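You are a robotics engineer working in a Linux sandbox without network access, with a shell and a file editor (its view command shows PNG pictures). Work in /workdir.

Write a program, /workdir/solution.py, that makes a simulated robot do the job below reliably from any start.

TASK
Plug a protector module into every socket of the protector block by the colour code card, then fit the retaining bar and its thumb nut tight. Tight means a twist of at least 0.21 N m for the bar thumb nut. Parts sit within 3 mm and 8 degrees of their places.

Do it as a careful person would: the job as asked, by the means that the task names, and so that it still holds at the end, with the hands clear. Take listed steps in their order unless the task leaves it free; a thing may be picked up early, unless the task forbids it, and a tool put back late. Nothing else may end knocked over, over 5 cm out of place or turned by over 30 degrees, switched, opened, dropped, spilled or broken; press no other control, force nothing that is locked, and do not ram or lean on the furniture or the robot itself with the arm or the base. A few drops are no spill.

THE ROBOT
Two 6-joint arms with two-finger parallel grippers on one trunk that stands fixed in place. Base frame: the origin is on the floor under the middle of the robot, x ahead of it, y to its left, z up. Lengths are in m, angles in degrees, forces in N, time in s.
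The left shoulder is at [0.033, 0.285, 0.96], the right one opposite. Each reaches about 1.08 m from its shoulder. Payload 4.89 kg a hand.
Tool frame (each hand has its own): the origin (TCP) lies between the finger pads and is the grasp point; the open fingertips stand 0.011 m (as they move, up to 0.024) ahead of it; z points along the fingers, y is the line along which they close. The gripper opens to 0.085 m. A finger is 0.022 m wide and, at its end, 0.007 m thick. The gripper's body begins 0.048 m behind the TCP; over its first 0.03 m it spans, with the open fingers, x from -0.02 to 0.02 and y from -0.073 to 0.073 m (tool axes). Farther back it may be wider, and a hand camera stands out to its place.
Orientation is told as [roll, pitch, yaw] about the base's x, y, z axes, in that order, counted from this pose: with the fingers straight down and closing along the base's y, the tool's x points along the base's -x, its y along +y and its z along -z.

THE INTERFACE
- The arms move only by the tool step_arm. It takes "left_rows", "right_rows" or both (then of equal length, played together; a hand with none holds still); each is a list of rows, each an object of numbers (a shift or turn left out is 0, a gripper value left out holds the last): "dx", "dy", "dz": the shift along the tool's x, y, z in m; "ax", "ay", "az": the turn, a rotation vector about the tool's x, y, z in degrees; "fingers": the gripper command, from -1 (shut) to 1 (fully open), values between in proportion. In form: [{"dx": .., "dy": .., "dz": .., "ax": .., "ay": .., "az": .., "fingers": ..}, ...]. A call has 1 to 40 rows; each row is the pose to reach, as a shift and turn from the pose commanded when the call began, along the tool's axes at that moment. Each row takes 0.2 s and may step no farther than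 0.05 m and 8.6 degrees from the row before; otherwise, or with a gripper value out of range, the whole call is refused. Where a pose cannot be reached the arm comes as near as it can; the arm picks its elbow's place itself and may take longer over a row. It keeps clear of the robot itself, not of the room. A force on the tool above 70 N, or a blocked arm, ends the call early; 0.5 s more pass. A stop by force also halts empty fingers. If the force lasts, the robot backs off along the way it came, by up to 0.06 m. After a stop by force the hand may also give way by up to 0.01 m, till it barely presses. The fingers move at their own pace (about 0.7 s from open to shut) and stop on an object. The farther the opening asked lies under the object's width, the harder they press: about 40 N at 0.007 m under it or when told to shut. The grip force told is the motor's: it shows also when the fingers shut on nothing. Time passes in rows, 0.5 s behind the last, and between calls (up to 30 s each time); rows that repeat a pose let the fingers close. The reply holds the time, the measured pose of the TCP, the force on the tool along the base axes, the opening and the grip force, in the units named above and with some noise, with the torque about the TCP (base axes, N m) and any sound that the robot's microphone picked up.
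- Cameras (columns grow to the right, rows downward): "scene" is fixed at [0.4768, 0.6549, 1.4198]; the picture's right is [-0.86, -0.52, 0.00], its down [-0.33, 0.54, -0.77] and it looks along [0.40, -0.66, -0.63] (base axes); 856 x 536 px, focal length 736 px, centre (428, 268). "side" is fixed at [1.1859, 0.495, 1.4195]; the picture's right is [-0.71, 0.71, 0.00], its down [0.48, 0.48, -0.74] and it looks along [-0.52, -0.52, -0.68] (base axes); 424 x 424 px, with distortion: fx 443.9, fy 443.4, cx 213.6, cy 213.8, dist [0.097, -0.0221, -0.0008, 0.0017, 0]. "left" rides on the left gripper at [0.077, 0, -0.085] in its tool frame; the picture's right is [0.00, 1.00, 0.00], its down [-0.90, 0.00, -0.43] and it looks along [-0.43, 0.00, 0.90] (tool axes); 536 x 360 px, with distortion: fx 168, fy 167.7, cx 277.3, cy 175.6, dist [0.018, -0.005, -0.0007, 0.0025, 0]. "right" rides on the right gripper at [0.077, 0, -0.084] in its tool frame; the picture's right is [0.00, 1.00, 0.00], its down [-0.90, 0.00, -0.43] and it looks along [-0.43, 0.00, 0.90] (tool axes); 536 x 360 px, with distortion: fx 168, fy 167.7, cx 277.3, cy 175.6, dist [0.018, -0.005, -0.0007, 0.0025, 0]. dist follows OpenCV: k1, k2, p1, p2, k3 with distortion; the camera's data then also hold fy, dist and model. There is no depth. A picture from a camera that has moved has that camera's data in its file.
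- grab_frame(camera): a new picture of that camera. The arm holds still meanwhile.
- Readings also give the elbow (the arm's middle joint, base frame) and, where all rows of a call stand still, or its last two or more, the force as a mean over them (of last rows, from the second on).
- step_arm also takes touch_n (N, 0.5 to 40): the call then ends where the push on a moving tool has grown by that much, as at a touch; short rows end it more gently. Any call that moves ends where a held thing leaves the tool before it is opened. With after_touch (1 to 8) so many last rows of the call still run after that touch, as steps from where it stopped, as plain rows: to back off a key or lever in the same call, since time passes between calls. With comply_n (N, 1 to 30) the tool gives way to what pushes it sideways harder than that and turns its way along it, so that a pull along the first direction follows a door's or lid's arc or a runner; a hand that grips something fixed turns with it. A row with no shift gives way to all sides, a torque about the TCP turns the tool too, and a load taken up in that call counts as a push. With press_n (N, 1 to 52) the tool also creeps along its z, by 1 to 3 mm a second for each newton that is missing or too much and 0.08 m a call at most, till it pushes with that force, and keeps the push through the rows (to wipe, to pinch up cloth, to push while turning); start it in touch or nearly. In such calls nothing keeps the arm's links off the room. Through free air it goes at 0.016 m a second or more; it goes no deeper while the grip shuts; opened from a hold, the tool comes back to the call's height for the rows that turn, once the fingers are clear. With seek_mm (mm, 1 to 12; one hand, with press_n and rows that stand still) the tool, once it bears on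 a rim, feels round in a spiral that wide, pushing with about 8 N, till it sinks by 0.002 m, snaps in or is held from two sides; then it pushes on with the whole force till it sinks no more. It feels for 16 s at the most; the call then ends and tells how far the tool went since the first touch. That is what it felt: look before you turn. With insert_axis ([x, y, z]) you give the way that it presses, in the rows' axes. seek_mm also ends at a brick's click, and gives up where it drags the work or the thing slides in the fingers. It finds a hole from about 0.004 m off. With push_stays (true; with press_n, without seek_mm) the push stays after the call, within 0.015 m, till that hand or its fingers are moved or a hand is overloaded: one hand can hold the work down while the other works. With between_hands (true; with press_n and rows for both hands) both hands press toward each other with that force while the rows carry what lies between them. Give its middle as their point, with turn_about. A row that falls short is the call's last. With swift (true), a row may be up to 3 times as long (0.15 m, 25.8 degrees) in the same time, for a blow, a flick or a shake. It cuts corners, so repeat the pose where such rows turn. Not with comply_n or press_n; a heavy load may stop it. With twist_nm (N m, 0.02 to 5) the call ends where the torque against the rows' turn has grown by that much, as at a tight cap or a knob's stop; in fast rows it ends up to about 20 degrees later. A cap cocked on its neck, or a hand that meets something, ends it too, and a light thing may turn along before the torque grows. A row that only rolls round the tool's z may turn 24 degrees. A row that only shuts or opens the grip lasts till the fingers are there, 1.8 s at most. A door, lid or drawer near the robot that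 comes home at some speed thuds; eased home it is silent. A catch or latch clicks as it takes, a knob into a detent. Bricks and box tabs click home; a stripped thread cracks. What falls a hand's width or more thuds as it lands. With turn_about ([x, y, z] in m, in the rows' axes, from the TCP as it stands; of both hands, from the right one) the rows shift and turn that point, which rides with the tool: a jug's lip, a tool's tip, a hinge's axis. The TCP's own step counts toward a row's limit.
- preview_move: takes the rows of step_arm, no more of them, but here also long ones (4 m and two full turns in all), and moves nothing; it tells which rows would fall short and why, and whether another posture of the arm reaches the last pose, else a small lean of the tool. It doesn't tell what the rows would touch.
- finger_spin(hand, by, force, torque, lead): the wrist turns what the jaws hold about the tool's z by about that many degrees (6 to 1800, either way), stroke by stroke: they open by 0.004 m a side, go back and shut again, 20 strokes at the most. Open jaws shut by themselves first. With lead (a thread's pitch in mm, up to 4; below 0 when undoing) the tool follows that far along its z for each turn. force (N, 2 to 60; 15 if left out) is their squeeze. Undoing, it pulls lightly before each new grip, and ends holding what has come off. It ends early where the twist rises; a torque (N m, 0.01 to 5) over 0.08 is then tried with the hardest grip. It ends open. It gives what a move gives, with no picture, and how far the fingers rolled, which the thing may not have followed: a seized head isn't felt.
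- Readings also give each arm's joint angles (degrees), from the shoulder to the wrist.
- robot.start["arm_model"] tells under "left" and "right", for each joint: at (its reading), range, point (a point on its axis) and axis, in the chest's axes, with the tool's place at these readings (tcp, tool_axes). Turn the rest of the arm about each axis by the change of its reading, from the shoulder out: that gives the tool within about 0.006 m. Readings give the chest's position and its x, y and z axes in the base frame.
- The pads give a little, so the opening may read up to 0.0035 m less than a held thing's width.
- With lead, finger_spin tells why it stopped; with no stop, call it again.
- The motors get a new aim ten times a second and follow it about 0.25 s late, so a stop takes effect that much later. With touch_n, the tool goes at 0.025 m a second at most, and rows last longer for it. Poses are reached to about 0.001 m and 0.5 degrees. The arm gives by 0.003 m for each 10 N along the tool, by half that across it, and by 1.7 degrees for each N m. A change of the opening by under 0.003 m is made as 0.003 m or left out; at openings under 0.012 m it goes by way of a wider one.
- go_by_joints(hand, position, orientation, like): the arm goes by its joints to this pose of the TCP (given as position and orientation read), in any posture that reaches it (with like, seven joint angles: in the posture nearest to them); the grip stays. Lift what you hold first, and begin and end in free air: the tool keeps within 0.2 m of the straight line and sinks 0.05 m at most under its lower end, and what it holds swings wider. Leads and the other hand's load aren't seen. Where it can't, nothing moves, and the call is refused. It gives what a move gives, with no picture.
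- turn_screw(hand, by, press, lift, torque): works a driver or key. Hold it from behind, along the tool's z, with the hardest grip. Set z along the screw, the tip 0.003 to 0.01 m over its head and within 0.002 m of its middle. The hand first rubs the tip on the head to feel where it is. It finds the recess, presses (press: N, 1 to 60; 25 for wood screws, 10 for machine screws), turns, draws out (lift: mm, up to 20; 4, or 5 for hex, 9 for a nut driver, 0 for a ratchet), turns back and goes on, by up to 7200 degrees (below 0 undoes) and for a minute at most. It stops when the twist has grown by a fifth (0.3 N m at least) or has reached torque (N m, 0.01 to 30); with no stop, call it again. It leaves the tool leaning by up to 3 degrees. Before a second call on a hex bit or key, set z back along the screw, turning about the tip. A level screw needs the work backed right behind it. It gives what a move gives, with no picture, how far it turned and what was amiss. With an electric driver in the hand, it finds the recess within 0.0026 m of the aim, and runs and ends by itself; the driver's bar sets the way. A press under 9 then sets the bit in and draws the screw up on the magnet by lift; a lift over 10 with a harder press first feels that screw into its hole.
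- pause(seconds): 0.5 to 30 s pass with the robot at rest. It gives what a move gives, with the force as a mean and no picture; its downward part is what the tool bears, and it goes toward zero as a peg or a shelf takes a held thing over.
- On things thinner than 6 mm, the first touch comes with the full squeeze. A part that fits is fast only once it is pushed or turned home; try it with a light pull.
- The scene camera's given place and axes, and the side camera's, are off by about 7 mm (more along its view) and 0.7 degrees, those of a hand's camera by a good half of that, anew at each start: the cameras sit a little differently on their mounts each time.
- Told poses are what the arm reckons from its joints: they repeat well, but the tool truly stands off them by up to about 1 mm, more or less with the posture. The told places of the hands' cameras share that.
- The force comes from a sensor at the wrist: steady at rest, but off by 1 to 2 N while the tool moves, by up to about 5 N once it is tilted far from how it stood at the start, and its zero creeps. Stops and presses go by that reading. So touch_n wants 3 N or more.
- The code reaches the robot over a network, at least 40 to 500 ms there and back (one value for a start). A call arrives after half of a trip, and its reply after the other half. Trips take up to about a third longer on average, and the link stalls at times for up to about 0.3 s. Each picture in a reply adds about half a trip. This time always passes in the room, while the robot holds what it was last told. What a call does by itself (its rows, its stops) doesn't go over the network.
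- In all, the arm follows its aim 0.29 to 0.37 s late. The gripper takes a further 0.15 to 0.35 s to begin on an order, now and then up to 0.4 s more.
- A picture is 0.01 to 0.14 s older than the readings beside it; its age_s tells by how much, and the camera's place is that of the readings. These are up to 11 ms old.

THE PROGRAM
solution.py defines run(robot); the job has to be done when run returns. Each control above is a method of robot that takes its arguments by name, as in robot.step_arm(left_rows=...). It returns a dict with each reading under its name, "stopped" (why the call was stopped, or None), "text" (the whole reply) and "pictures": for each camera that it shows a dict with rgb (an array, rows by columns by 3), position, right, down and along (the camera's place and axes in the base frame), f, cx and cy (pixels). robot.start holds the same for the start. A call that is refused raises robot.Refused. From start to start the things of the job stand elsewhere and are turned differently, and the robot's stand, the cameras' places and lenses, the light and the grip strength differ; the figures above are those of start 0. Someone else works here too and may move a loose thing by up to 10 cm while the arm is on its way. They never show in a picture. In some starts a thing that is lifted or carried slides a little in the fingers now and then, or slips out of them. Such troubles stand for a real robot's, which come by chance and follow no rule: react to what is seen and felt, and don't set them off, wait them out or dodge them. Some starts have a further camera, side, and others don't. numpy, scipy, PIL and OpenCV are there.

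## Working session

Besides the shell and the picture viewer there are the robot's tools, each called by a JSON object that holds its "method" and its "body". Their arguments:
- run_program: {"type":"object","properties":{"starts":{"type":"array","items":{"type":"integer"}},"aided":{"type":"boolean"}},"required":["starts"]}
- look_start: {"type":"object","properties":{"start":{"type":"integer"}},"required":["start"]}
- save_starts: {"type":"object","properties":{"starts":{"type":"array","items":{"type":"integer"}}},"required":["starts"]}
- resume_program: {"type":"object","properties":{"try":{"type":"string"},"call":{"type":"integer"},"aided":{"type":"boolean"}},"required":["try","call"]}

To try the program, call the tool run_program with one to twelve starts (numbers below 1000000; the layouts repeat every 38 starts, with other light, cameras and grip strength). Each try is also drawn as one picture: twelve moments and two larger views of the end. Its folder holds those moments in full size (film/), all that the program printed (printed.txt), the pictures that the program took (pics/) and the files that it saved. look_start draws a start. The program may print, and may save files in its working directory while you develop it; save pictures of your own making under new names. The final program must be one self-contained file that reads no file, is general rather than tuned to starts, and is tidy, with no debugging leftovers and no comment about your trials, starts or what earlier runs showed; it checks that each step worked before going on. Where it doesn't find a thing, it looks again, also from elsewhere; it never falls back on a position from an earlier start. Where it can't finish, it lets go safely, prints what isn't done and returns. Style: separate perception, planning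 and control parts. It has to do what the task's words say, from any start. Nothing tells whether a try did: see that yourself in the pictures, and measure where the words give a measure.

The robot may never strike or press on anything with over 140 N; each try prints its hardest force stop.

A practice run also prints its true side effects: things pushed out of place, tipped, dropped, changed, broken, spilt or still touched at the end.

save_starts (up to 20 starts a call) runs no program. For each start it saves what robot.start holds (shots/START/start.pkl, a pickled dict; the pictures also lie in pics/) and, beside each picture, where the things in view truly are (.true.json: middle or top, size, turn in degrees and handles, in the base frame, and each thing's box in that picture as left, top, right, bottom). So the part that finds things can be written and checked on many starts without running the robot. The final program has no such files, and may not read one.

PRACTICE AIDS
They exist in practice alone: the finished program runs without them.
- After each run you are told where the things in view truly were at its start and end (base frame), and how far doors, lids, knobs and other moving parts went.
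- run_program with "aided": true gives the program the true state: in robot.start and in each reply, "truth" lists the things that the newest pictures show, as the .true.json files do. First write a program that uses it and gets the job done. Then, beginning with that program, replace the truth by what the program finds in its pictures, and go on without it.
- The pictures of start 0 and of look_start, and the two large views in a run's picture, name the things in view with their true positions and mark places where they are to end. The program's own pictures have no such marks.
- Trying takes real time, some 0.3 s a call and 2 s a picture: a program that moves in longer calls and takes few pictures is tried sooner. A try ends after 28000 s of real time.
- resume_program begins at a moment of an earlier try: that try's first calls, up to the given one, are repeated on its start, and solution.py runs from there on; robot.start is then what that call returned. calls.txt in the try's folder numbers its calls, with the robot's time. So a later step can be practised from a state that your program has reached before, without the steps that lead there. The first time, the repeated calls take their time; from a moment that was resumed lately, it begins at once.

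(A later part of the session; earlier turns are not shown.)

View /workdir/v/s.png

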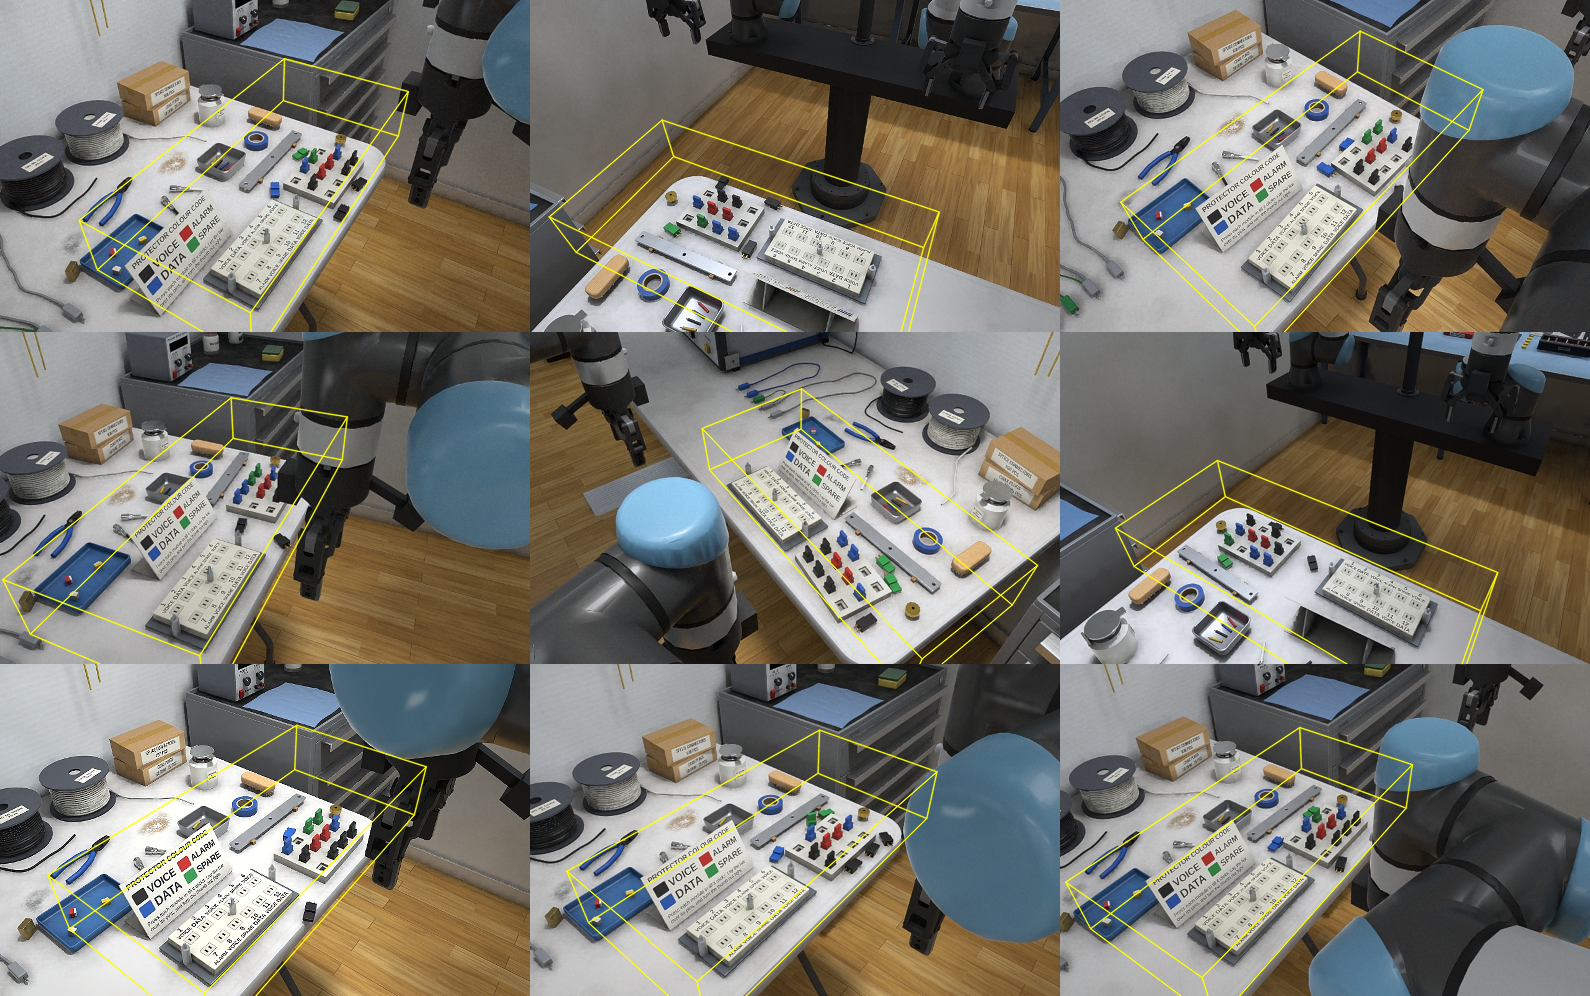

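```bash
cd /workdir; ls . src dev runs; wc -l src/*; cat src/10_geometry.py src/15_parts.py
```

```text
.:
dev
pics
runs
shots
solution.py
src
start0
v

dev:
base0.py
build.sh
cam.py
e1.py
e2.py
e3.py
e4.py
e5.py
e6.py
g1.py
lg.py
logger.py
mont.py
mounts.pkl
show.py
sol.py
t.py
tc.py
tp.py
tr.py

runs:
003_start0
004_start0
005_start1
006_start0
006_start1
006_start19
007_start1
007_start19
007_start20
007_start21
007_start27
007_start30
007_start36
007_start4
008_start0
008_start1
008_start4
009_start1

src:
10_geometry.py
15_parts.py
20_picture.py
21_outline.py
22_block.py
23_calibration.py
25_things.py
40_kinematics.py
42_planner.py
60_control.py
  158 src/10_geometry.py
   74 src/15_parts.py
  193 src/20_picture.py
  169 src/21_outline.py
  138 src/22_block.py
   59 src/23_calibration.py
  206 src/25_things.py
   65 src/40_kinematics.py
   81 src/42_planner.py
   87 src/60_control.py
 1230 total
"""Fill a protector block by its colour code card, then fit the retaining bar and thumb nut.

The file has five parts: geometry and the dimensions of the parts, perception (pictures to
poses), planning (poses to grasps and paths), control (paths to robot calls) and the job.
Lengths are in metres and angles in degrees; a pose is a 4 x 4 matrix in the base frame.
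"""
import copy
import functools
import itertools
from dataclasses import dataclass, field

import cv2
import numpy as np
from numpy.linalg import inv, norm
from scipy.ndimage import maximum_filter1d
from scipy.optimize import least_squares
from scipy.spatial.transform import Rotation

MM = 0.001
HANDS = ("left", "right")
OTHER = {"left": "right", "right": "left"}


class Trouble(Exception):
    """A step did not work out."""


# ======================================================================================
# Geometry
# ======================================================================================

def shift(x=0.0, y=0.0, z=0.0):
    pose = np.eye(4)
    pose[:3, 3] = x, y, z
    return pose


def turn(axis, degrees):
    i, j = {"x": (1, 2), "y": (2, 0), "z": (0, 1)}[axis]
    cos, sin = np.cos(np.radians(degrees)), np.sin(np.radians(degrees))
    pose = np.eye(4)
    pose[i, i], pose[i, j], pose[j, i], pose[j, j] = cos, -sin, sin, cos
    return pose


def motion(vector):
    """The pose for a shift and a rotation vector (in radians)."""
    pose = shift(*vector[:3])
    pose[:3, :3] = cv2.Rodrigues(np.array(vector[3:6], float))[0]
    return pose


def motion_of(pose):
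    return np.r_[pose[:3, 3], Rotation.from_matrix(pose[:3, :3]).as_rotvec()]


def level(x, y, z, yaw):
    return shift(x, y, z) @ turn("z", yaw)


def yaw_of(pose):
    return np.degrees(np.arctan2(pose[1, 0], pose[0, 0]))


def raised(pose, height):
    return shift(z=height) @ pose


def apply(pose, points):
    return np.asarray(points, float) @ pose[:3, :3].T + pose[:3, 3]


def distance(a, b):
    return norm(a[:3, 3] - b[:3, 3])


def angle(a, b):
    return np.degrees(norm(motion_of(inv(a) @ b)[3:]))


def between(a, b, share):
    return a @ motion(share * motion_of(inv(a) @ b))


class Boxes:
    """A solid, as a union of oriented boxes."""

    SIGNS = np.array(list(itertools.product((-1, 1), repeat=3)), float)

    def __init__(self, poses=(), halves=()):
        self.poses = np.array(poses, float).reshape(-1, 4, 4)
        self.halves = np.array(halves, float).reshape(-1, 3)

    def __add__(self, other):
        return Boxes(np.r_[self.poses, other.poses], np.r_[self.halves, other.halves])

    def at(self, pose):
        return Boxes(pose @ self.poses, self.halves)

    def grown(self, margin):
        return Boxes(self.poses, self.halves + margin)

    def corners(self):
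        local = self.SIGNS * self.halves[:, None]
        return local @ self.poses[:, :3, :3].transpose(0, 2, 1) + self.poses[:, None, :3, 3]

    def hit(self, origin, rays):
        """How far along each ray the solid begins; infinity where the ray misses it."""
        rays = np.asarray(rays, np.float32)
        flat = rays.reshape(-1, 3).T
        nearest = np.full(flat.shape[1], np.inf, np.float32)
        for pose, half in zip(self.poses.astype(np.float32), self.halves):
            start = (origin - pose[:3, 3]) @ pose[:3, :3]
            slope = 1 / (pose[:3, :3].T @ flat + np.float32(1e-9))
            low = np.float32(-half - start)[:, None] * slope
            high = np.float32(half - start)[:, None] * slope
            enter, leave = np.minimum(low, high).max(0), np.maximum(low, high).min(0)
            np.minimum(nearest, enter, out=nearest, where=(enter < leave) & (leave > 0))
        return nearest.reshape(rays.shape[:-1])

    def gap(self, other, limit=0.03):
        """The gap to another solid, up to a limit, by separating axes; negative in overlap."""
        offsets = other.poses[None, :, :3, 3] - self.poses[:, None, :3, 3]
        extents = [(np.abs(s.poses[:, :3, :3]) @ s.halves[..., None])[..., 0]
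                   for s in (self, other)]
        i, j = np.nonzero((np.abs(offsets) < extents[0][:, None] + extents[1] + limit).all(2))
        if not len(i):
            return limit
        faces = np.concatenate([self.poses[i, :3, :3], other.poses[j, :3, :3]], 2)
        normals = faces.transpose(0, 2, 1)
        crossed = np.cross(normals[:, :3, None], normals[:, None, 3:]).reshape(-1, 9, 3)
        lengths = norm(crossed, axis=2, keepdims=True)
        crossed = np.where(lengths > 1e-3, crossed / (lengths + 1e-12), normals[:, :1])
        axes = np.concatenate([normals, crossed], 1)
        spans = np.abs(axes @ faces) @ np.c_[self.halves[i], other.halves[j]][..., None]
        return min(limit, (np.abs(axes @ offsets[i, j, :, None]) - spans).max(1).min())


def box(x, y, z):
    """A box from its extents in mm; each is a (low, high) pair, or a size about zero."""
    ends = np.array([e if isinstance(e, tuple) else (-e / 2, e / 2) for e in (x, y, z)]) * MM
    return Boxes(shift(*ends.mean(1)), np.abs(ends[:, 1] - ends[:, 0]) / 2)


def drum(diameter, z):
    """A twelve-sided prism about the z axis, in mm."""
    slab = box(diameter, diameter * np.tan(np.pi / 12), z)
    return union(slab.at(turn("z", yaw)) for yaw in range(0, 180, 30))


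def union(solids):
    return sum(solids, Boxes())


def pair(solid):
    return solid + solid.at(turn("z", 180))


# ---- The parts, each in its own frame ----

BENCH_HEIGHT = 0.74  # nominal; measured again together with the block

# Block: the origin is the middle of its top face, x runs along the rows of sockets.
BLOCK_HEIGHT = 24 * MM
BLOCK_FACE = (214 * MM, 106 * MM)
SOCKETS = [shift((column - 2.5) * 34 * MM, row * 19 * MM)
           for row in (1, -1) for column in range(6)]
POSTS = [shift(x * MM) for x in (-116, 0, 116)]
BLOCK_POSTS = union((box(11, 11, (-20, 21)) + box(5, 5, (21, top))).at(post)
                    for post, top in zip(POSTS, (32, 36, 32)))
BLOCK = box(250, 120, (-24, -20)) + box(214, 106, (-20, 0)) + BLOCK_POSTS

# Card: the origin is on the bench under the middle of its leaning face.
CARD_FACE = shift(z=51 * MM) @ turn("x", 55)
CARD_SIZE = (220 * MM, 120 * MM)
CARD = box(220, 120, (-3, 0)).at(CARD_FACE) + box(220, (0, 36), (0, 48))

# Module: the origin is between the pins, under the body; z points to the handle.
MODULE_CASE = box(20, 16, (0, 20)) + box(18, 7, (20, 38))
MODULE_PINS = pair(box((3.4, 5.6), 4, (-9, 0)))
MODULE = MODULE_CASE + MODULE_PINS
ON_FACE = shift(z=8 * MM) @ turn("x", -90) @ shift(z=-16 * MM)
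ON_EDGE = raised(ON_FACE, 2 * MM) @ turn("z", 90)

# Holder: the origin is the middle of its top face.
HOLDER_HEIGHT = 20 * MM
HOLDER = box(170, 124, (-20, 0))
POCKETS = [shift((column - 1.5) * 42 * MM, row * 42 * MM, -6 * MM)
           for row in (1, 0, -1) for column in range(4)]

# Bar: the origin is the middle of its underside. It waits on a wooden rest.
BAR = box(250, 28, (0, 6))
BAR_TOP = shift(z=6 * MM)
REST_HEIGHT = 10 * MM
REST = pair(box((68, 86), 40, (-10, 4))) + box(150, 14, (-10, 0))

# Thumb nut: the origin is the middle of its foot.
NUT = drum(14, (0, 14)) + drum(26.6, (14, 25))
NUT_TOP = shift(z=25 * MM)

# The tool frame when the fingers point straight down.
DOWN = turn("y", 180)
FULLY_OPEN = 0.085


def fingertip(opening):
    """How far the fingertips stand ahead of the TCP; they swing on a parallel linkage."""
    return 0.05715 * np.sqrt(1 - (opening / 0.1143 - 0.096) ** 2) - 0.0328


def finger_solid(opening):
    inner, tip = opening / 2 / MM, fingertip(opening) / MM
    return pair(box(22, (inner, inner + 7.5), (tip - 38, tip))
                + box(22, (inner, inner + 13.3), (tip - 38, tip - 5.7)))


def palm_solid(opening):
    inner, tip = opening / 2 / MM, fingertip(opening) / MM
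    knuckle = box(28, (inner, inner + 31), (tip - 52, tip - 33))
    link = box(39, (-7, 32), (-4, 60)).at(
        shift(0, 13 * MM, -79 * MM) @ turn("x", -np.degrees(np.arcsin(opening / 0.1143 - 0.096))))
    crank = box(22, (20, 70), (-88, -47))
    return pair(knuckle + link + crank) + box(76, 86, (-150, -72))


def hand_solid(opening):
    """The whole hand; all but the fingers is made larger, to keep it well clear."""
    camera = box((40, 106), 36, (-128, -75))
    wrist = box((-62, -30), 40, (-135, -72)) + box(86, 86, (-300, -150))
    return finger_solid(opening) + (palm_solid(opening) + camera + wrist).grown(3 * MM)
```

```bash
cd /workdir; cat src/20_picture.py src/21_outline.py
```

```text
# ======================================================================================
# Perception
# ======================================================================================

def blur(image, sigma):
    across, down = np.ones(2) * sigma
    return cv2.GaussianBlur(image, (0, 0), across, sigmaY=down)


def sample(image, pixels):
    pixels = np.asarray(pixels, np.float32)
    return cv2.remap(image, pixels[..., 0], pixels[..., 1], cv2.INTER_CUBIC,
                     borderMode=cv2.BORDER_REPLICATE)


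def balanced(rgb):
    """Takes the colour cast out, judged by the bright and nearly grey pixels."""
    colours = rgb[::4, ::4].reshape(-1, 3)
    pale = (colours.min(1) > np.maximum(0.7 * colours.max(1), 70)) & (colours.max(1) < 250)
    if pale.sum() < 100:
        return rgb
    return rgb / np.median(colours[pale] / colours[pale].mean(1, keepdims=True), 0)


class Picture:
    """A camera picture. For a hand camera, its pose is the tool's pose times the mount."""

    def __init__(self, data, hand=None, tool=None, opening=None, mounts=None):
        self.hand, self.tool, self.opening, self.mounts = hand, tool, opening, mounts
        self.told = np.eye(4)
        self.told[:3] = np.array([data[k] for k in ("right", "down", "along", "position")]).T
        self.focal = np.array([data["f"], data.get("fy", data["f"])], float)
        self.centre = np.array([data["cx"], data["cy"]], float)
        self.lens = np.array(data.get("dist", np.zeros(5)), float)
        self.rgb = balanced(np.asarray(data["rgb"])[..., :3].astype(np.float32))
        self.light = blur((self.rgb / 255) ** 2, 0.7)
        self.tone = np.log(self.rgb.mean(2) + 12)
        self.size = np.array(self.tone.shape[::-1])

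    @property
    def pose(self):
        return self.told if self.hand is None else self.tool @ self.mounts[self.hand]

    @property
    def eye(self):
        return self.pose[:3, 3]

    def project(self, points):
        local = apply(inv(self.pose), points)
        depth = np.maximum(local[..., 2], 1e-4)
        x, y = np.clip(local[..., 0] / depth, -2, 2), np.clip(local[..., 1] / depth, -1.5, 1.5)
        k1, k2, p1, p2, k3 = self.lens
        r = x * x + y * y
        gain = 1 + r * (k1 + r * (k2 + r * k3))
        bent = np.stack([x * gain + 2 * p1 * x * y + p2 * (r + 2 * x * x),
                         y * gain + 2 * p2 * x * y + p1 * (r + 2 * y * y)], -1)
        return bent * self.focal + self.centre

    def rays(self, pixels):
        pixels = np.asarray(pixels, float)
        bent = ((pixels - self.centre) / self.focal).reshape(-1, 1, 2)
        flat = cv2.undistortPoints(bent, np.eye(3), self.lens).reshape(pixels.shape)
        return np.concatenate([flat, np.ones_like(flat[..., :1])], -1) @ self.pose[:3, :3].T

    def on_level(self, pixels, height):
        """Where the pixels' rays meet a level plane."""
        rays = self.rays(pixels)
        return self.eye + rays * (height - self.eye[2]) / np.minimum(rays[..., 2:], -1e-3)

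    def shows(self, points, screens=Boxes(), margin=2 * MM):
        """Which points are in the frame, not behind the screens and a margin off the own hand."""
        pixels = self.project(points)
        if self.hand is not None and margin is not None:
            own = finger_solid(self.opening).grown(margin) + palm_solid(self.opening).grown(2 * MM)
            screens = screens + own.at(self.tool)
        inside = ((pixels > 2) & (pixels < self.size - 3)).all(-1)
        return inside & (screens.hit(self.eye, np.asarray(points) - self.eye) > 0.995)

    def flattened(self, plane, size, step, screens=Boxes(), image=None):
        """The picture drawn on a plane (x to the right, y up), and where that is seen."""
        columns, rows = round(size[0] / step), round(size[1] / step)
        x, y = np.meshgrid(np.arange(columns) - (columns - 1) / 2,
                           (rows - 1) / 2 - np.arange(rows))
        points = apply(plane, np.stack([x, y, 0 * x], -1) * step)
        seen = self.shows(points[1::3, 1::3], screens).astype(np.float32)
        seen = cv2.resize(seen, (columns, rows)) > 0.9
        return sample(self.tone if image is None else image, self.project(points)), seen


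class Drawing:
    """A flat pattern, drawn in mm about its middle in the layout of Picture.flattened."""

    FINE = 4

    def __init__(self, size, step, background=0.0):
        self.shape = (round(size[0] / step), round(size[1] / step))
        self.scale = self.FINE * MM / step
        self.canvas = np.full((self.shape[1] * self.FINE, self.shape[0] * self.FINE),
                              background, np.float32)

    def fill(self, x, y, width, height, ink):
        """Fills a rectangle with a number or with a picture."""
        middle = np.array(self.canvas.shape[::-1]) / 2 + np.array([x, -y]) * self.scale
        half = np.array([width, height]) * self.scale / 2
        (left, top), (right, bottom) = np.round([middle - half, middle + half]).astype(int)
        if isinstance(ink, np.ndarray):
            ink = cv2.resize(ink, (right - left, bottom - top), interpolation=cv2.INTER_AREA)
        self.canvas[top:bottom, left:right] = ink

    def image(self):
        return cv2.resize(self.canvas, self.shape, interpolation=cv2.INTER_AREA)


def lettering(text):
    """The text in bold sans-serif strokes, cropped to its ink."""
    sheet = np.zeros((120, 70 * len(text) + 40), np.uint8)
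    left = 20
    for letter in text:
        glyph = np.zeros((120, 120), np.uint8)
        cv2.putText(glyph, letter, (20, 90), cv2.FONT_HERSHEY_SIMPLEX, 2, 255, 8)
        inked = np.flatnonzero(glyph.any(0))
        glyph = glyph[:, inked[0]:inked[-1] + 1] if len(inked) else glyph[:, :12]
        snug = 3 if letter in "AVT" else 0
        sheet[:, left - snug:left - snug + glyph.shape[1]] |= glyph
        left += glyph.shape[1] + 7 - 2 * snug
    x, y, width, height = cv2.boundingRect(sheet)
    return sheet[y:y + height, x:x + width].astype(np.float32) / 255


def disc():
    return cv2.circle(np.zeros((101, 101), np.float32), (50, 50), 50, 1.0, -1)


def detail(image, seen, fine, coarse):
    """A band-pass of the seen part of an image; zero elsewhere."""
    weight = np.ones(image.shape, np.float32) * seen
    sharp, smooth = (blur(image * weight, s) / (blur(weight, s) + 1e-4) for s in (fine, coarse))
    return (sharp - smooth) * weight


def best_match(image, pattern):
    """The best correlation, and the pattern's offset (right, up) there from the middle."""
    scores = cv2.matchTemplate(image, pattern, cv2.TM_CCORR)
    energy = cv2.matchTemplate(image * image, np.ones_like(pattern), cv2.TM_CCORR)
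    scores /= np.sqrt(np.maximum(energy, 0.2 * energy.mean()) * np.sum(pattern ** 2) + 1e-12)
    _, score, _, (column, row) = cv2.minMaxLoc(scores)
    offset = np.array([column, row]) - (np.array(scores.shape[::-1]) - 1) / 2
    for axis, line in enumerate((scores[row, max(column - 1, 0):column + 2],
                                 scores[max(row - 1, 0):row + 2, column])):
        if len(line) == 3:
            offset[axis] += (line[2] - line[0]) / (2 * (2 * line[1] - line[0] - line[2]) + 1e-9)
    return score, offset * (1, -1)


def texture(image, seen=True, faint=0.04):
    """Dark-and-light detail and edge directions, each levelled so that lighting hardly counts."""
    smooth = blur(image, 0.8)
    slope_y, slope_x = np.gradient(detail(smooth, seen, 0.3, 3))
    power = slope_x ** 2 + slope_y ** 2 + (faint / 2) ** 2
    layers = [np.tanh(detail(image, seen, 0.8, 4) / (3 * faint)),
              (slope_x ** 2 - slope_y ** 2) / power, 2 * slope_x * slope_y / power]
    return np.dstack([layer * seen for layer in layers]).astype(np.float32)


def search(view, pattern, yaws, count=1):
    """Finds a pattern in a texture; the best (score, offset in pixels, turn) at distinct spots."""
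    middle, scores = (np.array(pattern.shape[::-1]) - 1) / 2, []
    for yaw in yaws:
        warp = cv2.getRotationMatrix2D(tuple(middle), float(yaw), 1)
        half = np.ceil(np.abs(warp[:, :2]) @ middle).astype(int)
        warp[:, 2] += half - middle
        turned = texture(cv2.warpAffine(pattern, warp, 2 * half + 1,
                                        borderMode=cv2.BORDER_REPLICATE), faint=0.1)
        padded = np.pad(view, ((half[1],) * 2, (half[0],) * 2, (0, 0)))
        scores.append(cv2.matchTemplate(padded, turned, cv2.TM_CCORR) / np.sum(turned ** 2))
    best, turns, found = np.max(scores, 0), np.argmax(scores, 0), []
    for _ in range(count):
        _, score, _, spot = cv2.minMaxLoc(best)
        offset = (spot - (np.array(best.shape[::-1]) - 1) / 2) * (1, -1)
        found.append((score, offset, yaws[turns[spot[::-1]]]))
        cv2.circle(best, spot, 8, -1, -1)
    return found


def find_flat(pictures, pattern, around, span, yaws, step, count=1, screens=Boxes()):
    """The best (score, pose) of a flat pattern within a span of the plane about a pose."""
    flats = [picture.flattened(around, np.ones(2) * span, step, screens) for picture in pictures]
    cover = np.maximum(sum(seen for _, seen in flats), 1).astype(np.float32)
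    view = sum(texture(*flat) for flat in flats) / cover[..., None]
    return [(score, around @ level(*offset * step, 0, yaw))
            for score, offset, yaw in search(view, pattern(step), yaws, count)]


# ---- Fitting the outline of a model to the edges in pictures ----

# Weights of red, green and blue under which a surface stands out from its surroundings.
HUES = {"black": (-0.33, -0.33, -0.33), "blue": (-1.0, 0.0, 0.8), "red": (0.8, -0.5, -0.5),
        "green": (-0.9, 1.2, -0.5), "brass": (0.5, 0.35, -1.0), "any": (0.0, 0.0, 0.0)}


def edge(start, end, outward, hue, spacing=2.5):
    """Rows of (point, direction, outward side, hue) along a straight edge, given in mm."""
    start, end = np.array(start, float), np.array(end, float)
    count = max(1, round(norm(end - start) / spacing))
    points = start + (end - start) * (np.arange(count)[:, None] + 0.7) / (count + 0.4)
    rest = [(end - start) / norm(end - start), outward, HUES[hue]]
    return np.concatenate([points[:, None] * MM, np.tile(rest, (count, 1, 1))], 1)


def polygon(corners, hue, spacing=2.5):
    """The edges of a level polygon, whose corners run anticlockwise."""
    corners = np.c_[corners, np.zeros(len(corners))]
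    return np.concatenate([edge(a, b, np.cross(b - a, (0, 0, 1)) / norm(b - a), hue, spacing)
                           for a, b in zip(corners, np.roll(corners, -1, 0))])


def rectangle(width, height, hue, spacing=2.5):
    return polygon(np.array([(-1, -1), (1, -1), (1, 1), (-1, 1)]) * (width, height) / 2,
                   hue, spacing)


def circle(diameter, hue, count=12):
    around = np.linspace(0, 2 * np.pi, count, endpoint=False)
    radius = diameter / 2 / np.cos(np.pi / count)
    return polygon(radius * np.c_[np.cos(around), np.sin(around)], hue, diameter)


def placed(edges, *poses):
    """The edges once at each of the poses."""
    return np.concatenate([np.concatenate([apply(pose, edges[:, :1]),
                                           edges[:, 1:3] @ pose[:3, :3].T, edges[:, 3:]], 1)
                           for pose in poses])


@functools.cache
def creases(solid):
    """Points along the edges of a solid's boxes, with the normals of both adjoining faces."""
    rows = []
    for pose, half in zip(solid.poses, solid.halves):
        for along, first, second in itertools.product(range(3), (-1, 1), (-1, 1)):
            run, a, b = np.roll(np.eye(3), -along, 0) * [[1], [first], [second]]
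            line = edge((a + b - run) * half / MM, (a + b + run) * half / MM, a, "any")
            rows.append(placed(line, pose))
            rows[-1][:, 3] = pose[:3, :3] @ b
    return np.concatenate(rows)


def silhouette(solid, pose, eye, hue, whole=None):
    """The edges that bound a solid (or that part of a whole) as seen from a point."""
    eye, rows = apply(inv(pose), eye), creases(solid)
    facing = np.einsum("nk,nfk->nf", eye - rows[:, 0], rows[:, 2:])
    rows = rows[facing.prod(1) < 0]
    outward = np.cross(rows[:, 1], rows[:, 0] - eye)
    side = np.sign(np.sum(outward * rows[:, 2:].sum(1), 1))
    rows[:, 2], rows[:, 3] = outward * (side / norm(outward, axis=1))[:, None], HUES[hue]
    free = np.isinf((whole or solid).hit(eye, rows[:, 0] + 0.6 * MM * rows[:, 2] - eye))
    return placed(rows[free], pose)


class Probe:
    """What a picture shows on short lines across the visible ones of some edges."""

    STEP = 0.5  # pixels between samples

    def __init__(self, picture, edges, reach, screens=Boxes(), margin=1.5 * MM):
        edges = edges[picture.shows(edges[:, 0] + 0.3 * MM * edges[:, 2], screens, margin)]
        self.picture, self.points, self.count = picture, edges[:, 0], len(edges)
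        if not self.count:
            return
        self.pixels = picture.project(self.points)
        along, outward = (picture.project(self.points + 0.1 * MM * edges[:, k]) - self.pixels
                          for k in (1, 2))
        across = along[:, ::-1] * (1, -1) / (norm(along, axis=1, keepdims=True) + 1e-12)
        self.normals = across * np.sign(np.sum(across * outward, 1, keepdims=True))
        near = norm(self.points - picture.eye, axis=1).min()
        self.middle = int((2 * reach * picture.focal[0] / near + 5) / self.STEP)
        offsets = np.arange(-self.middle, self.middle + 1)[:, None] * self.STEP
        colours = sample(picture.light, self.pixels[:, None] + offsets * self.normals[:, None])
        slopes = -np.gradient(colours, self.STEP, axis=1)
        self.slope = np.where(edges[:, 3].any(1, keepdims=True),
                              np.einsum("ntc,nc->nt", slopes, edges[:, 3]),
                              np.abs(slopes).mean(2))
        bright = np.maximum(maximum_filter1d(colours.max(2), 11), 1e-3)
        faint = 0.05 * bright + 0.008 * np.sqrt(bright)
        self.strength = self.slope / np.hypot(maximum_filter1d(np.abs(self.slope), 11), faint)
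        self.strength = maximum_filter1d(np.maximum(self.strength, 0) ** 2, 3)

    def shifts(self, points):
        """How far other places of the points lie along the lines, in pixels."""
        return np.sum((self.picture.project(points) - self.pixels) * self.normals, -1)

    def support(self, shifts):
        """How much of an edge, from 0 to 1, each line shows at a shift."""
        index = np.clip(np.rint(shifts / self.STEP).astype(int) + self.middle, 0, 2 * self.middle)
        return self.strength[np.arange(self.count), index]

    def peaks(self, shifts):
        """The shifts of the nearest edges, and the trust in them."""
        lines, index = np.arange(self.count), np.arange(1, 2 * self.middle)
        before, at, after = self.slope[:, :-2], self.slope[:, 1:-1], self.slope[:, 2:]
        away = (index - self.middle) * self.STEP - np.reshape(shifts, (-1, 1))
        trust = self.strength[:, 1:-1] * (at >= before) * (at > after) * np.exp(-away ** 2 / 5)
        best = trust.argmax(1)
        before, at, after = before[lines, best], at[lines, best], after[lines, best]
        fine = np.clip((after - before) / (2 * (2 * at - before - after) + 1e-9), -0.5, 0.5)
        return (best + 1 + fine - self.middle) * self.STEP, trust[lines, best]


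@dataclass(order=True)
class Fit:
    """A fitted pose, the share of its outline that is borne out, and the count of points seen."""
    score: float
    pose: np.ndarray = field(compare=False)
    count: int = 0


def slack(reach, degrees, frame=np.eye(4)):
    """Freedom to shift in a frame's plane and to turn about its z axis, as small motions."""
    moves = [shift(x=reach), shift(y=reach), turn("z", degrees)][:3 if degrees else 2]
    return [(frame, motion_of(move)) for move in moves]


def level_slack(pose, reach, degrees):
    return slack(reach, degrees, shift(*pose[:3, 3]))


def fit(pictures, outline, pose, freedom, screens=Boxes(), margin=1.5 * MM):
    """Moves a pose within its freedom till outline(pose, picture) lies on the pictures' edges."""
    def moved(amounts):
        steps = [frame @ motion(amount * vector) @ inv(frame)
                 for amount, (frame, vector) in zip(amounts, freedom)]
        return functools.reduce(np.matmul, steps)

    amounts, units = np.zeros(len(freedom)), np.eye(len(freedom))
    reach = sum(norm(vector[:3]) / 2 + 0.04 * norm(vector[3:]) for _, vector in freedom)
    for coarse in (True, True, False):
        guess = moved(amounts) @ pose
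        probes = [Probe(p, outline(guess, p), reach * coarse, screens, margin) for p in pictures]
        probes = [probe for probe in probes if probe.count]
        if sum(probe.count for probe in probes) < 6:
            return Fit(0.0, pose)
        rates = [np.array([probe.shifts(apply(moved(unit / 20), probe.points)) * 20
                           for unit in units]) for probe in probes]
        step = np.zeros(len(freedom))
        if coarse:
            counts = np.clip(np.ceil(np.quantile(np.abs(np.hstack(rates)), 0.9, axis=1)), 1, 14)
            counts[3:] = 0
            grid = np.array(list(itertools.product(
                *(np.arange(-n, n + 1) / max(n, 1) for n in counts))))
            scores = np.hstack([probe.support((grid - amounts) @ rate)
                                for probe, rate in zip(probes, rates)])
            step = grid[np.argmax(scores.mean(1) - 0.02 * np.sum(grid ** 2, 1))] - amounts
        peaks, trust = np.hstack([probe.peaks(step @ rate) for probe, rate in zip(probes, rates)])
        rate = np.hstack(rates)
        for _ in range(4):
            weighted = rate * trust / (0.25 + (peaks - step @ rate) ** 2)
            step = np.linalg.solve(weighted @ rate.T + 4 * units, weighted @ peaks - 4 * amounts)
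        amounts += step
    support = np.hstack([probe.support(step @ rate) for probe, rate in zip(probes, rates)])
    return Fit(support.mean(), moved(amounts) @ pose, len(support))
```

```bash
cd /workdir; cat src/22_block.py src/23_calibration.py
```

```text
# ---- Flat patterns to search for, and reading what is printed ----

SERVICES = ("VOICE", "DATA", "ALARM", "SPARE")
SWATCHES = [(x, y) for x in (-90.5, 19) for y in (17, -10.5)]  # on the card's face, in mm


def label_places(socket):
    """Where a socket's number and service word are printed, in mm."""
    x, y = socket[:2, 3] / MM
    return ((x, 47.3), (x, 36.1)) if y > 0 else ((x, -35.8), (x, -47.0))


def draw_socket(drawing, x, y):
    drawing.fill(x, y, 23.8, 17.8, -0.35)
    drawing.fill(x, y, 22.6, 16.6, -0.05)
    for slot in (-4.5, 4.5):
        drawing.fill(x + slot, y, 3.2, 7, -1.0)


def block_pattern(step):
    drawing = Drawing((0.23, 0.122), step, -1.0)
    drawing.fill(0, 0, *np.divide(BLOCK_FACE, MM), 0.0)
    for number, socket in enumerate(SOCKETS, 1):
        figure, word = label_places(socket)
        draw_socket(drawing, *socket[:2, 3] / MM)
        drawing.fill(*figure, 6.6 * len(str(number)), 9, -lettering(str(number)))
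        drawing.fill(*word, 29.6, 7, -0.35)
    return drawing.image()


def find_block(picture, around, span, yaws=range(-90, 90, 4), step=2.5 * MM):
    """The block's best pose within a level square about a pose, and how well it matches."""
    rough = find_flat([picture], block_pattern, around, span, yaws, step)[0][1]
    finer = [flip + k for flip in (0, 180) for k in range(-2, 3)]
    return find_flat([picture], block_pattern, rough, 0.3, finer, 1.25 * MM)[0]


def socket_marks(picture, block, slack):
    """Pairs of an empty socket's place on the block and its pixel."""
    step, size = 0.25 * MM, np.array([28, 22]) * MM
    drawing = Drawing(size, step)
    draw_socket(drawing, 0, 0)
    marks = []
    for socket in SOCKETS:
        place = block @ socket
        tone, seen = picture.flattened(place, size + 2 * slack, step, BLOCK_POSTS.at(block))
        rim = round(slack / step) + 16
        if seen[rim:-rim, rim:-rim].mean() < 0.97:
            continue
        pixel = norm(place[:3, 3] - picture.eye) / picture.focal[0] / step
        score, offset = best_match(detail(tone, seen, 1.5, 10),
                                   detail(blur(drawing.image(), pixel), True, 1.5, 10))
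        if score > 0.6:
            marks.append((socket[:3, 3], picture.project(apply(place, [*offset * step, 0]))))
    return marks


def card_pattern(step):
    drawing = Drawing(CARD_SIZE, step)
    drawing.fill(0, 43.7, 200, 11, -lettering("PROTECTOR COLOUR CODE"))
    for x, y in SWATCHES:
        drawing.fill(x, y, 27, 22, -1.0)
        drawing.fill(x + 51.5, y, 65, 14, -0.35)
    for y in (-35, -46.5):
        drawing.fill(-8, y, 190, 6, -0.2)
    return drawing.image()


def holder_pattern(step):
    drawing = Drawing((0.186, 0.14), step, -0.08)
    drawing.fill(0, 0, 170, 124, 0.0)
    for pocket in POCKETS:
        drawing.fill(*pocket[:2, 3] / MM, 22, 18, -0.6)
    return drawing.image()


def bar_pattern(step):
    drawing = Drawing((0.266, 0.044), step)
    drawing.fill(0, 0, 250, 28, -0.18)
    for post in POSTS:
        drawing.fill(post[0, 3] / MM, 0, 8, 8, -0.18 - disc())
    return drawing.image()


def read_service(pictures, place, width, screens=Boxes()):
    """Which service word of that width (in mm) is printed at a pose, and its lead in score."""
    step, size = width * MM / 100, np.array([1.04, 0.34]) * width * MM
    drawings = {}
    for word, height in itertools.product(SERVICES, (0.19, 0.225, 0.26)):
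        drawings[word, height] = Drawing(size, step)
        drawings[word, height].fill(0, 0, width, height * width, -lettering(word))
    votes = []
    for picture in pictures:
        tone, seen = picture.flattened(place, size + 0.1 * width * MM, step, screens)
        pixel = norm(place[:3, 3] - picture.eye) / picture.focal[0] / step
        if seen.mean() > 0.97:
            view = detail(tone, seen, 1.5, 7)
            scores = [best_match(stripes(view), stripes(detail(blur(d.image(), pixel), True, 1.5, 7)))[0]
                      for d in drawings.values()]
            votes.append(np.reshape(scores, (len(SERVICES), -1)).max(1))
    if not votes:
        return None, 0.0
    scores = np.average(votes, axis=0, weights=np.max(votes, 1) ** 4 + 1e-6)
    return SERVICES[scores.argmax()], scores.max() - np.sort(scores)[-2]


def stripes(image):
    return image - blur(image, (9, 0.1))


def colour_at(pictures, points, screens=Boxes()):
    """The name of the colour that the pictures show at some points; None if they are hidden."""
    colours = np.concatenate([sample(p.rgb, p.project(points)[None])[0][p.shows(points, screens)]
                              for p in pictures])
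    if not len(colours):
        return None
    red, green, blue = np.median(colours / (colours.max(1, keepdims=True) + 12), 0)
    if max(red, green, blue) - min(red, green, blue) < 0.2:
        return "black"
    if red > green > blue + 0.45 * (red - blue):
        return "brass"
    return ("red", "green", "blue")[np.argmax([red, green, blue])]


def dark_spots(pictures, around, span, screens):
    """Places in a level square where most pictures show something small and dark or coloured."""
    step, inks = 2 * MM, []
    for picture in pictures:
        flat, seen = picture.flattened(around, (span, span), step, screens, picture.rgb + 12)
        ground = cv2.morphologyEx(blur(flat, 0.8), cv2.MORPH_CLOSE, np.ones((17, 17)))
        inks.append(np.ma.array((1 - flat / ground).max(2), mask=~seen))
    ink = blur(np.ma.median(np.ma.array(inks), 0).filled(0), 2.5)
    rows, columns = np.nonzero((ink > 0.28) & (ink == cv2.dilate(ink, np.ones((11, 11)))))
    middle = (len(ink) - 1) / 2
    return [apply(around, [(column - middle) * step, (middle - row) * step, 0])
            for row, column in zip(rows, columns)]


# ---- The hand cameras' mounts, as measured on the fingers and the block ----

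def finger_outline(tool, picture):
    """The edges of the hand's own fingers that its camera sees best."""
    inner, tip = picture.opening / 2 / MM, fingertip(picture.opening) / MM
    edges = np.concatenate([
        edge((8.8, inner + 1, tip), (8.8, inner + 7, tip), (1, 0, 1), "black", 1),
        edge((6, inner, tip), (-6, inner, tip), (0, -1, 0), "black", 4),
        edge((-11, inner, tip - 34), (-11, inner, tip - 8), (0, -1, 0), "black"),
        edge((11, inner + 1.5, tip - 37.5), (11, inner + 6.5, tip - 37.5), (0, 0, 1), "black", 1),
        edge((8, inner + 13.2, tip - 28), (8, inner + 13.2, tip - 11), (0, 1, 0), "black")])
    return placed(edges, tool, tool @ np.diag([1, -1, 1, 1]))


def mount_from_fingers(pictures):
    """Shifts a hand's camera mount till its pictures show the fingers where they are."""
    hand, mounts = pictures[0].hand, pictures[0].mounts
    riding = [copy.copy(picture) for picture in pictures]
    for picture in riding:
        picture.tool = np.eye(4)
    freedom = [(mounts[hand], np.r_[reach * MM, 0, 0, 0]) for reach in np.diag([10, 10, 4])]
    fingers = max(fit(riding, finger_outline, shift(*mounts[hand][:3, 2] * depth * MM), freedom,
                      margin=None) for depth in range(-21, 22, 7))
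    if fingers.score > 0.4:
        mounts[hand] = inv(fingers.pose) @ mounts[hand]
    return fingers.score


def calibrate(pictures, told, block):
    """Fits one hand's camera mount and the block's pose to the fingers and sockets it shows.

    The mount is updated in place. Gives the block's pose and the pictures that bear it out.
    """
    hand, mounts = pictures[0].hand, pictures[0].mounts
    guesses = [find_flat([p], block_pattern, block, 0.3, range(-4, 5), 1.25 * MM)[0][1]
               for p in pictures]
    marks = [socket_marks(p, guess, 2.5 * MM) for p, guess in zip(pictures, guesses)]
    views = [(p, *map(np.array, zip(*m))) for p, m in zip(pictures, marks) if len(m) >= 3]
    probes = [Probe(p, finger_outline(p.tool, p), 0, margin=None) for p in pictures]
    fingers = [(probe, *probe.peaks(0)) for probe in probes]
    spread = np.array([0.005, 0.005, 0.01, 0.008, 0.008, 0.008, 0.05, 0.05, 0.003, 5])

    def socket_misses(values):
        mounts[hand] = told @ motion(values[:6])
        pose = block @ level(*values[6:])
        return [p.project(apply(pose, points)) - pixels for p, points, pixels in views]

    def misses(values):
        return np.concatenate(
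            [miss.ravel() / 0.6 for miss in socket_misses(values)] + [values / spread]
            + [(probe.shifts(probe.points) - peak) * trust / 0.3 for probe, peak, trust in fingers])

    start = np.r_[motion_of(inv(told) @ mounts[hand]), np.zeros(4)]
    values = least_squares(misses, start, x_scale=spread, loss="soft_l1").x
    sound = [view[0] for view, miss in zip(views, socket_misses(values))
             if np.median(norm(miss, axis=1)) < 1.2]
    return block @ level(*values[6:]), sound
```

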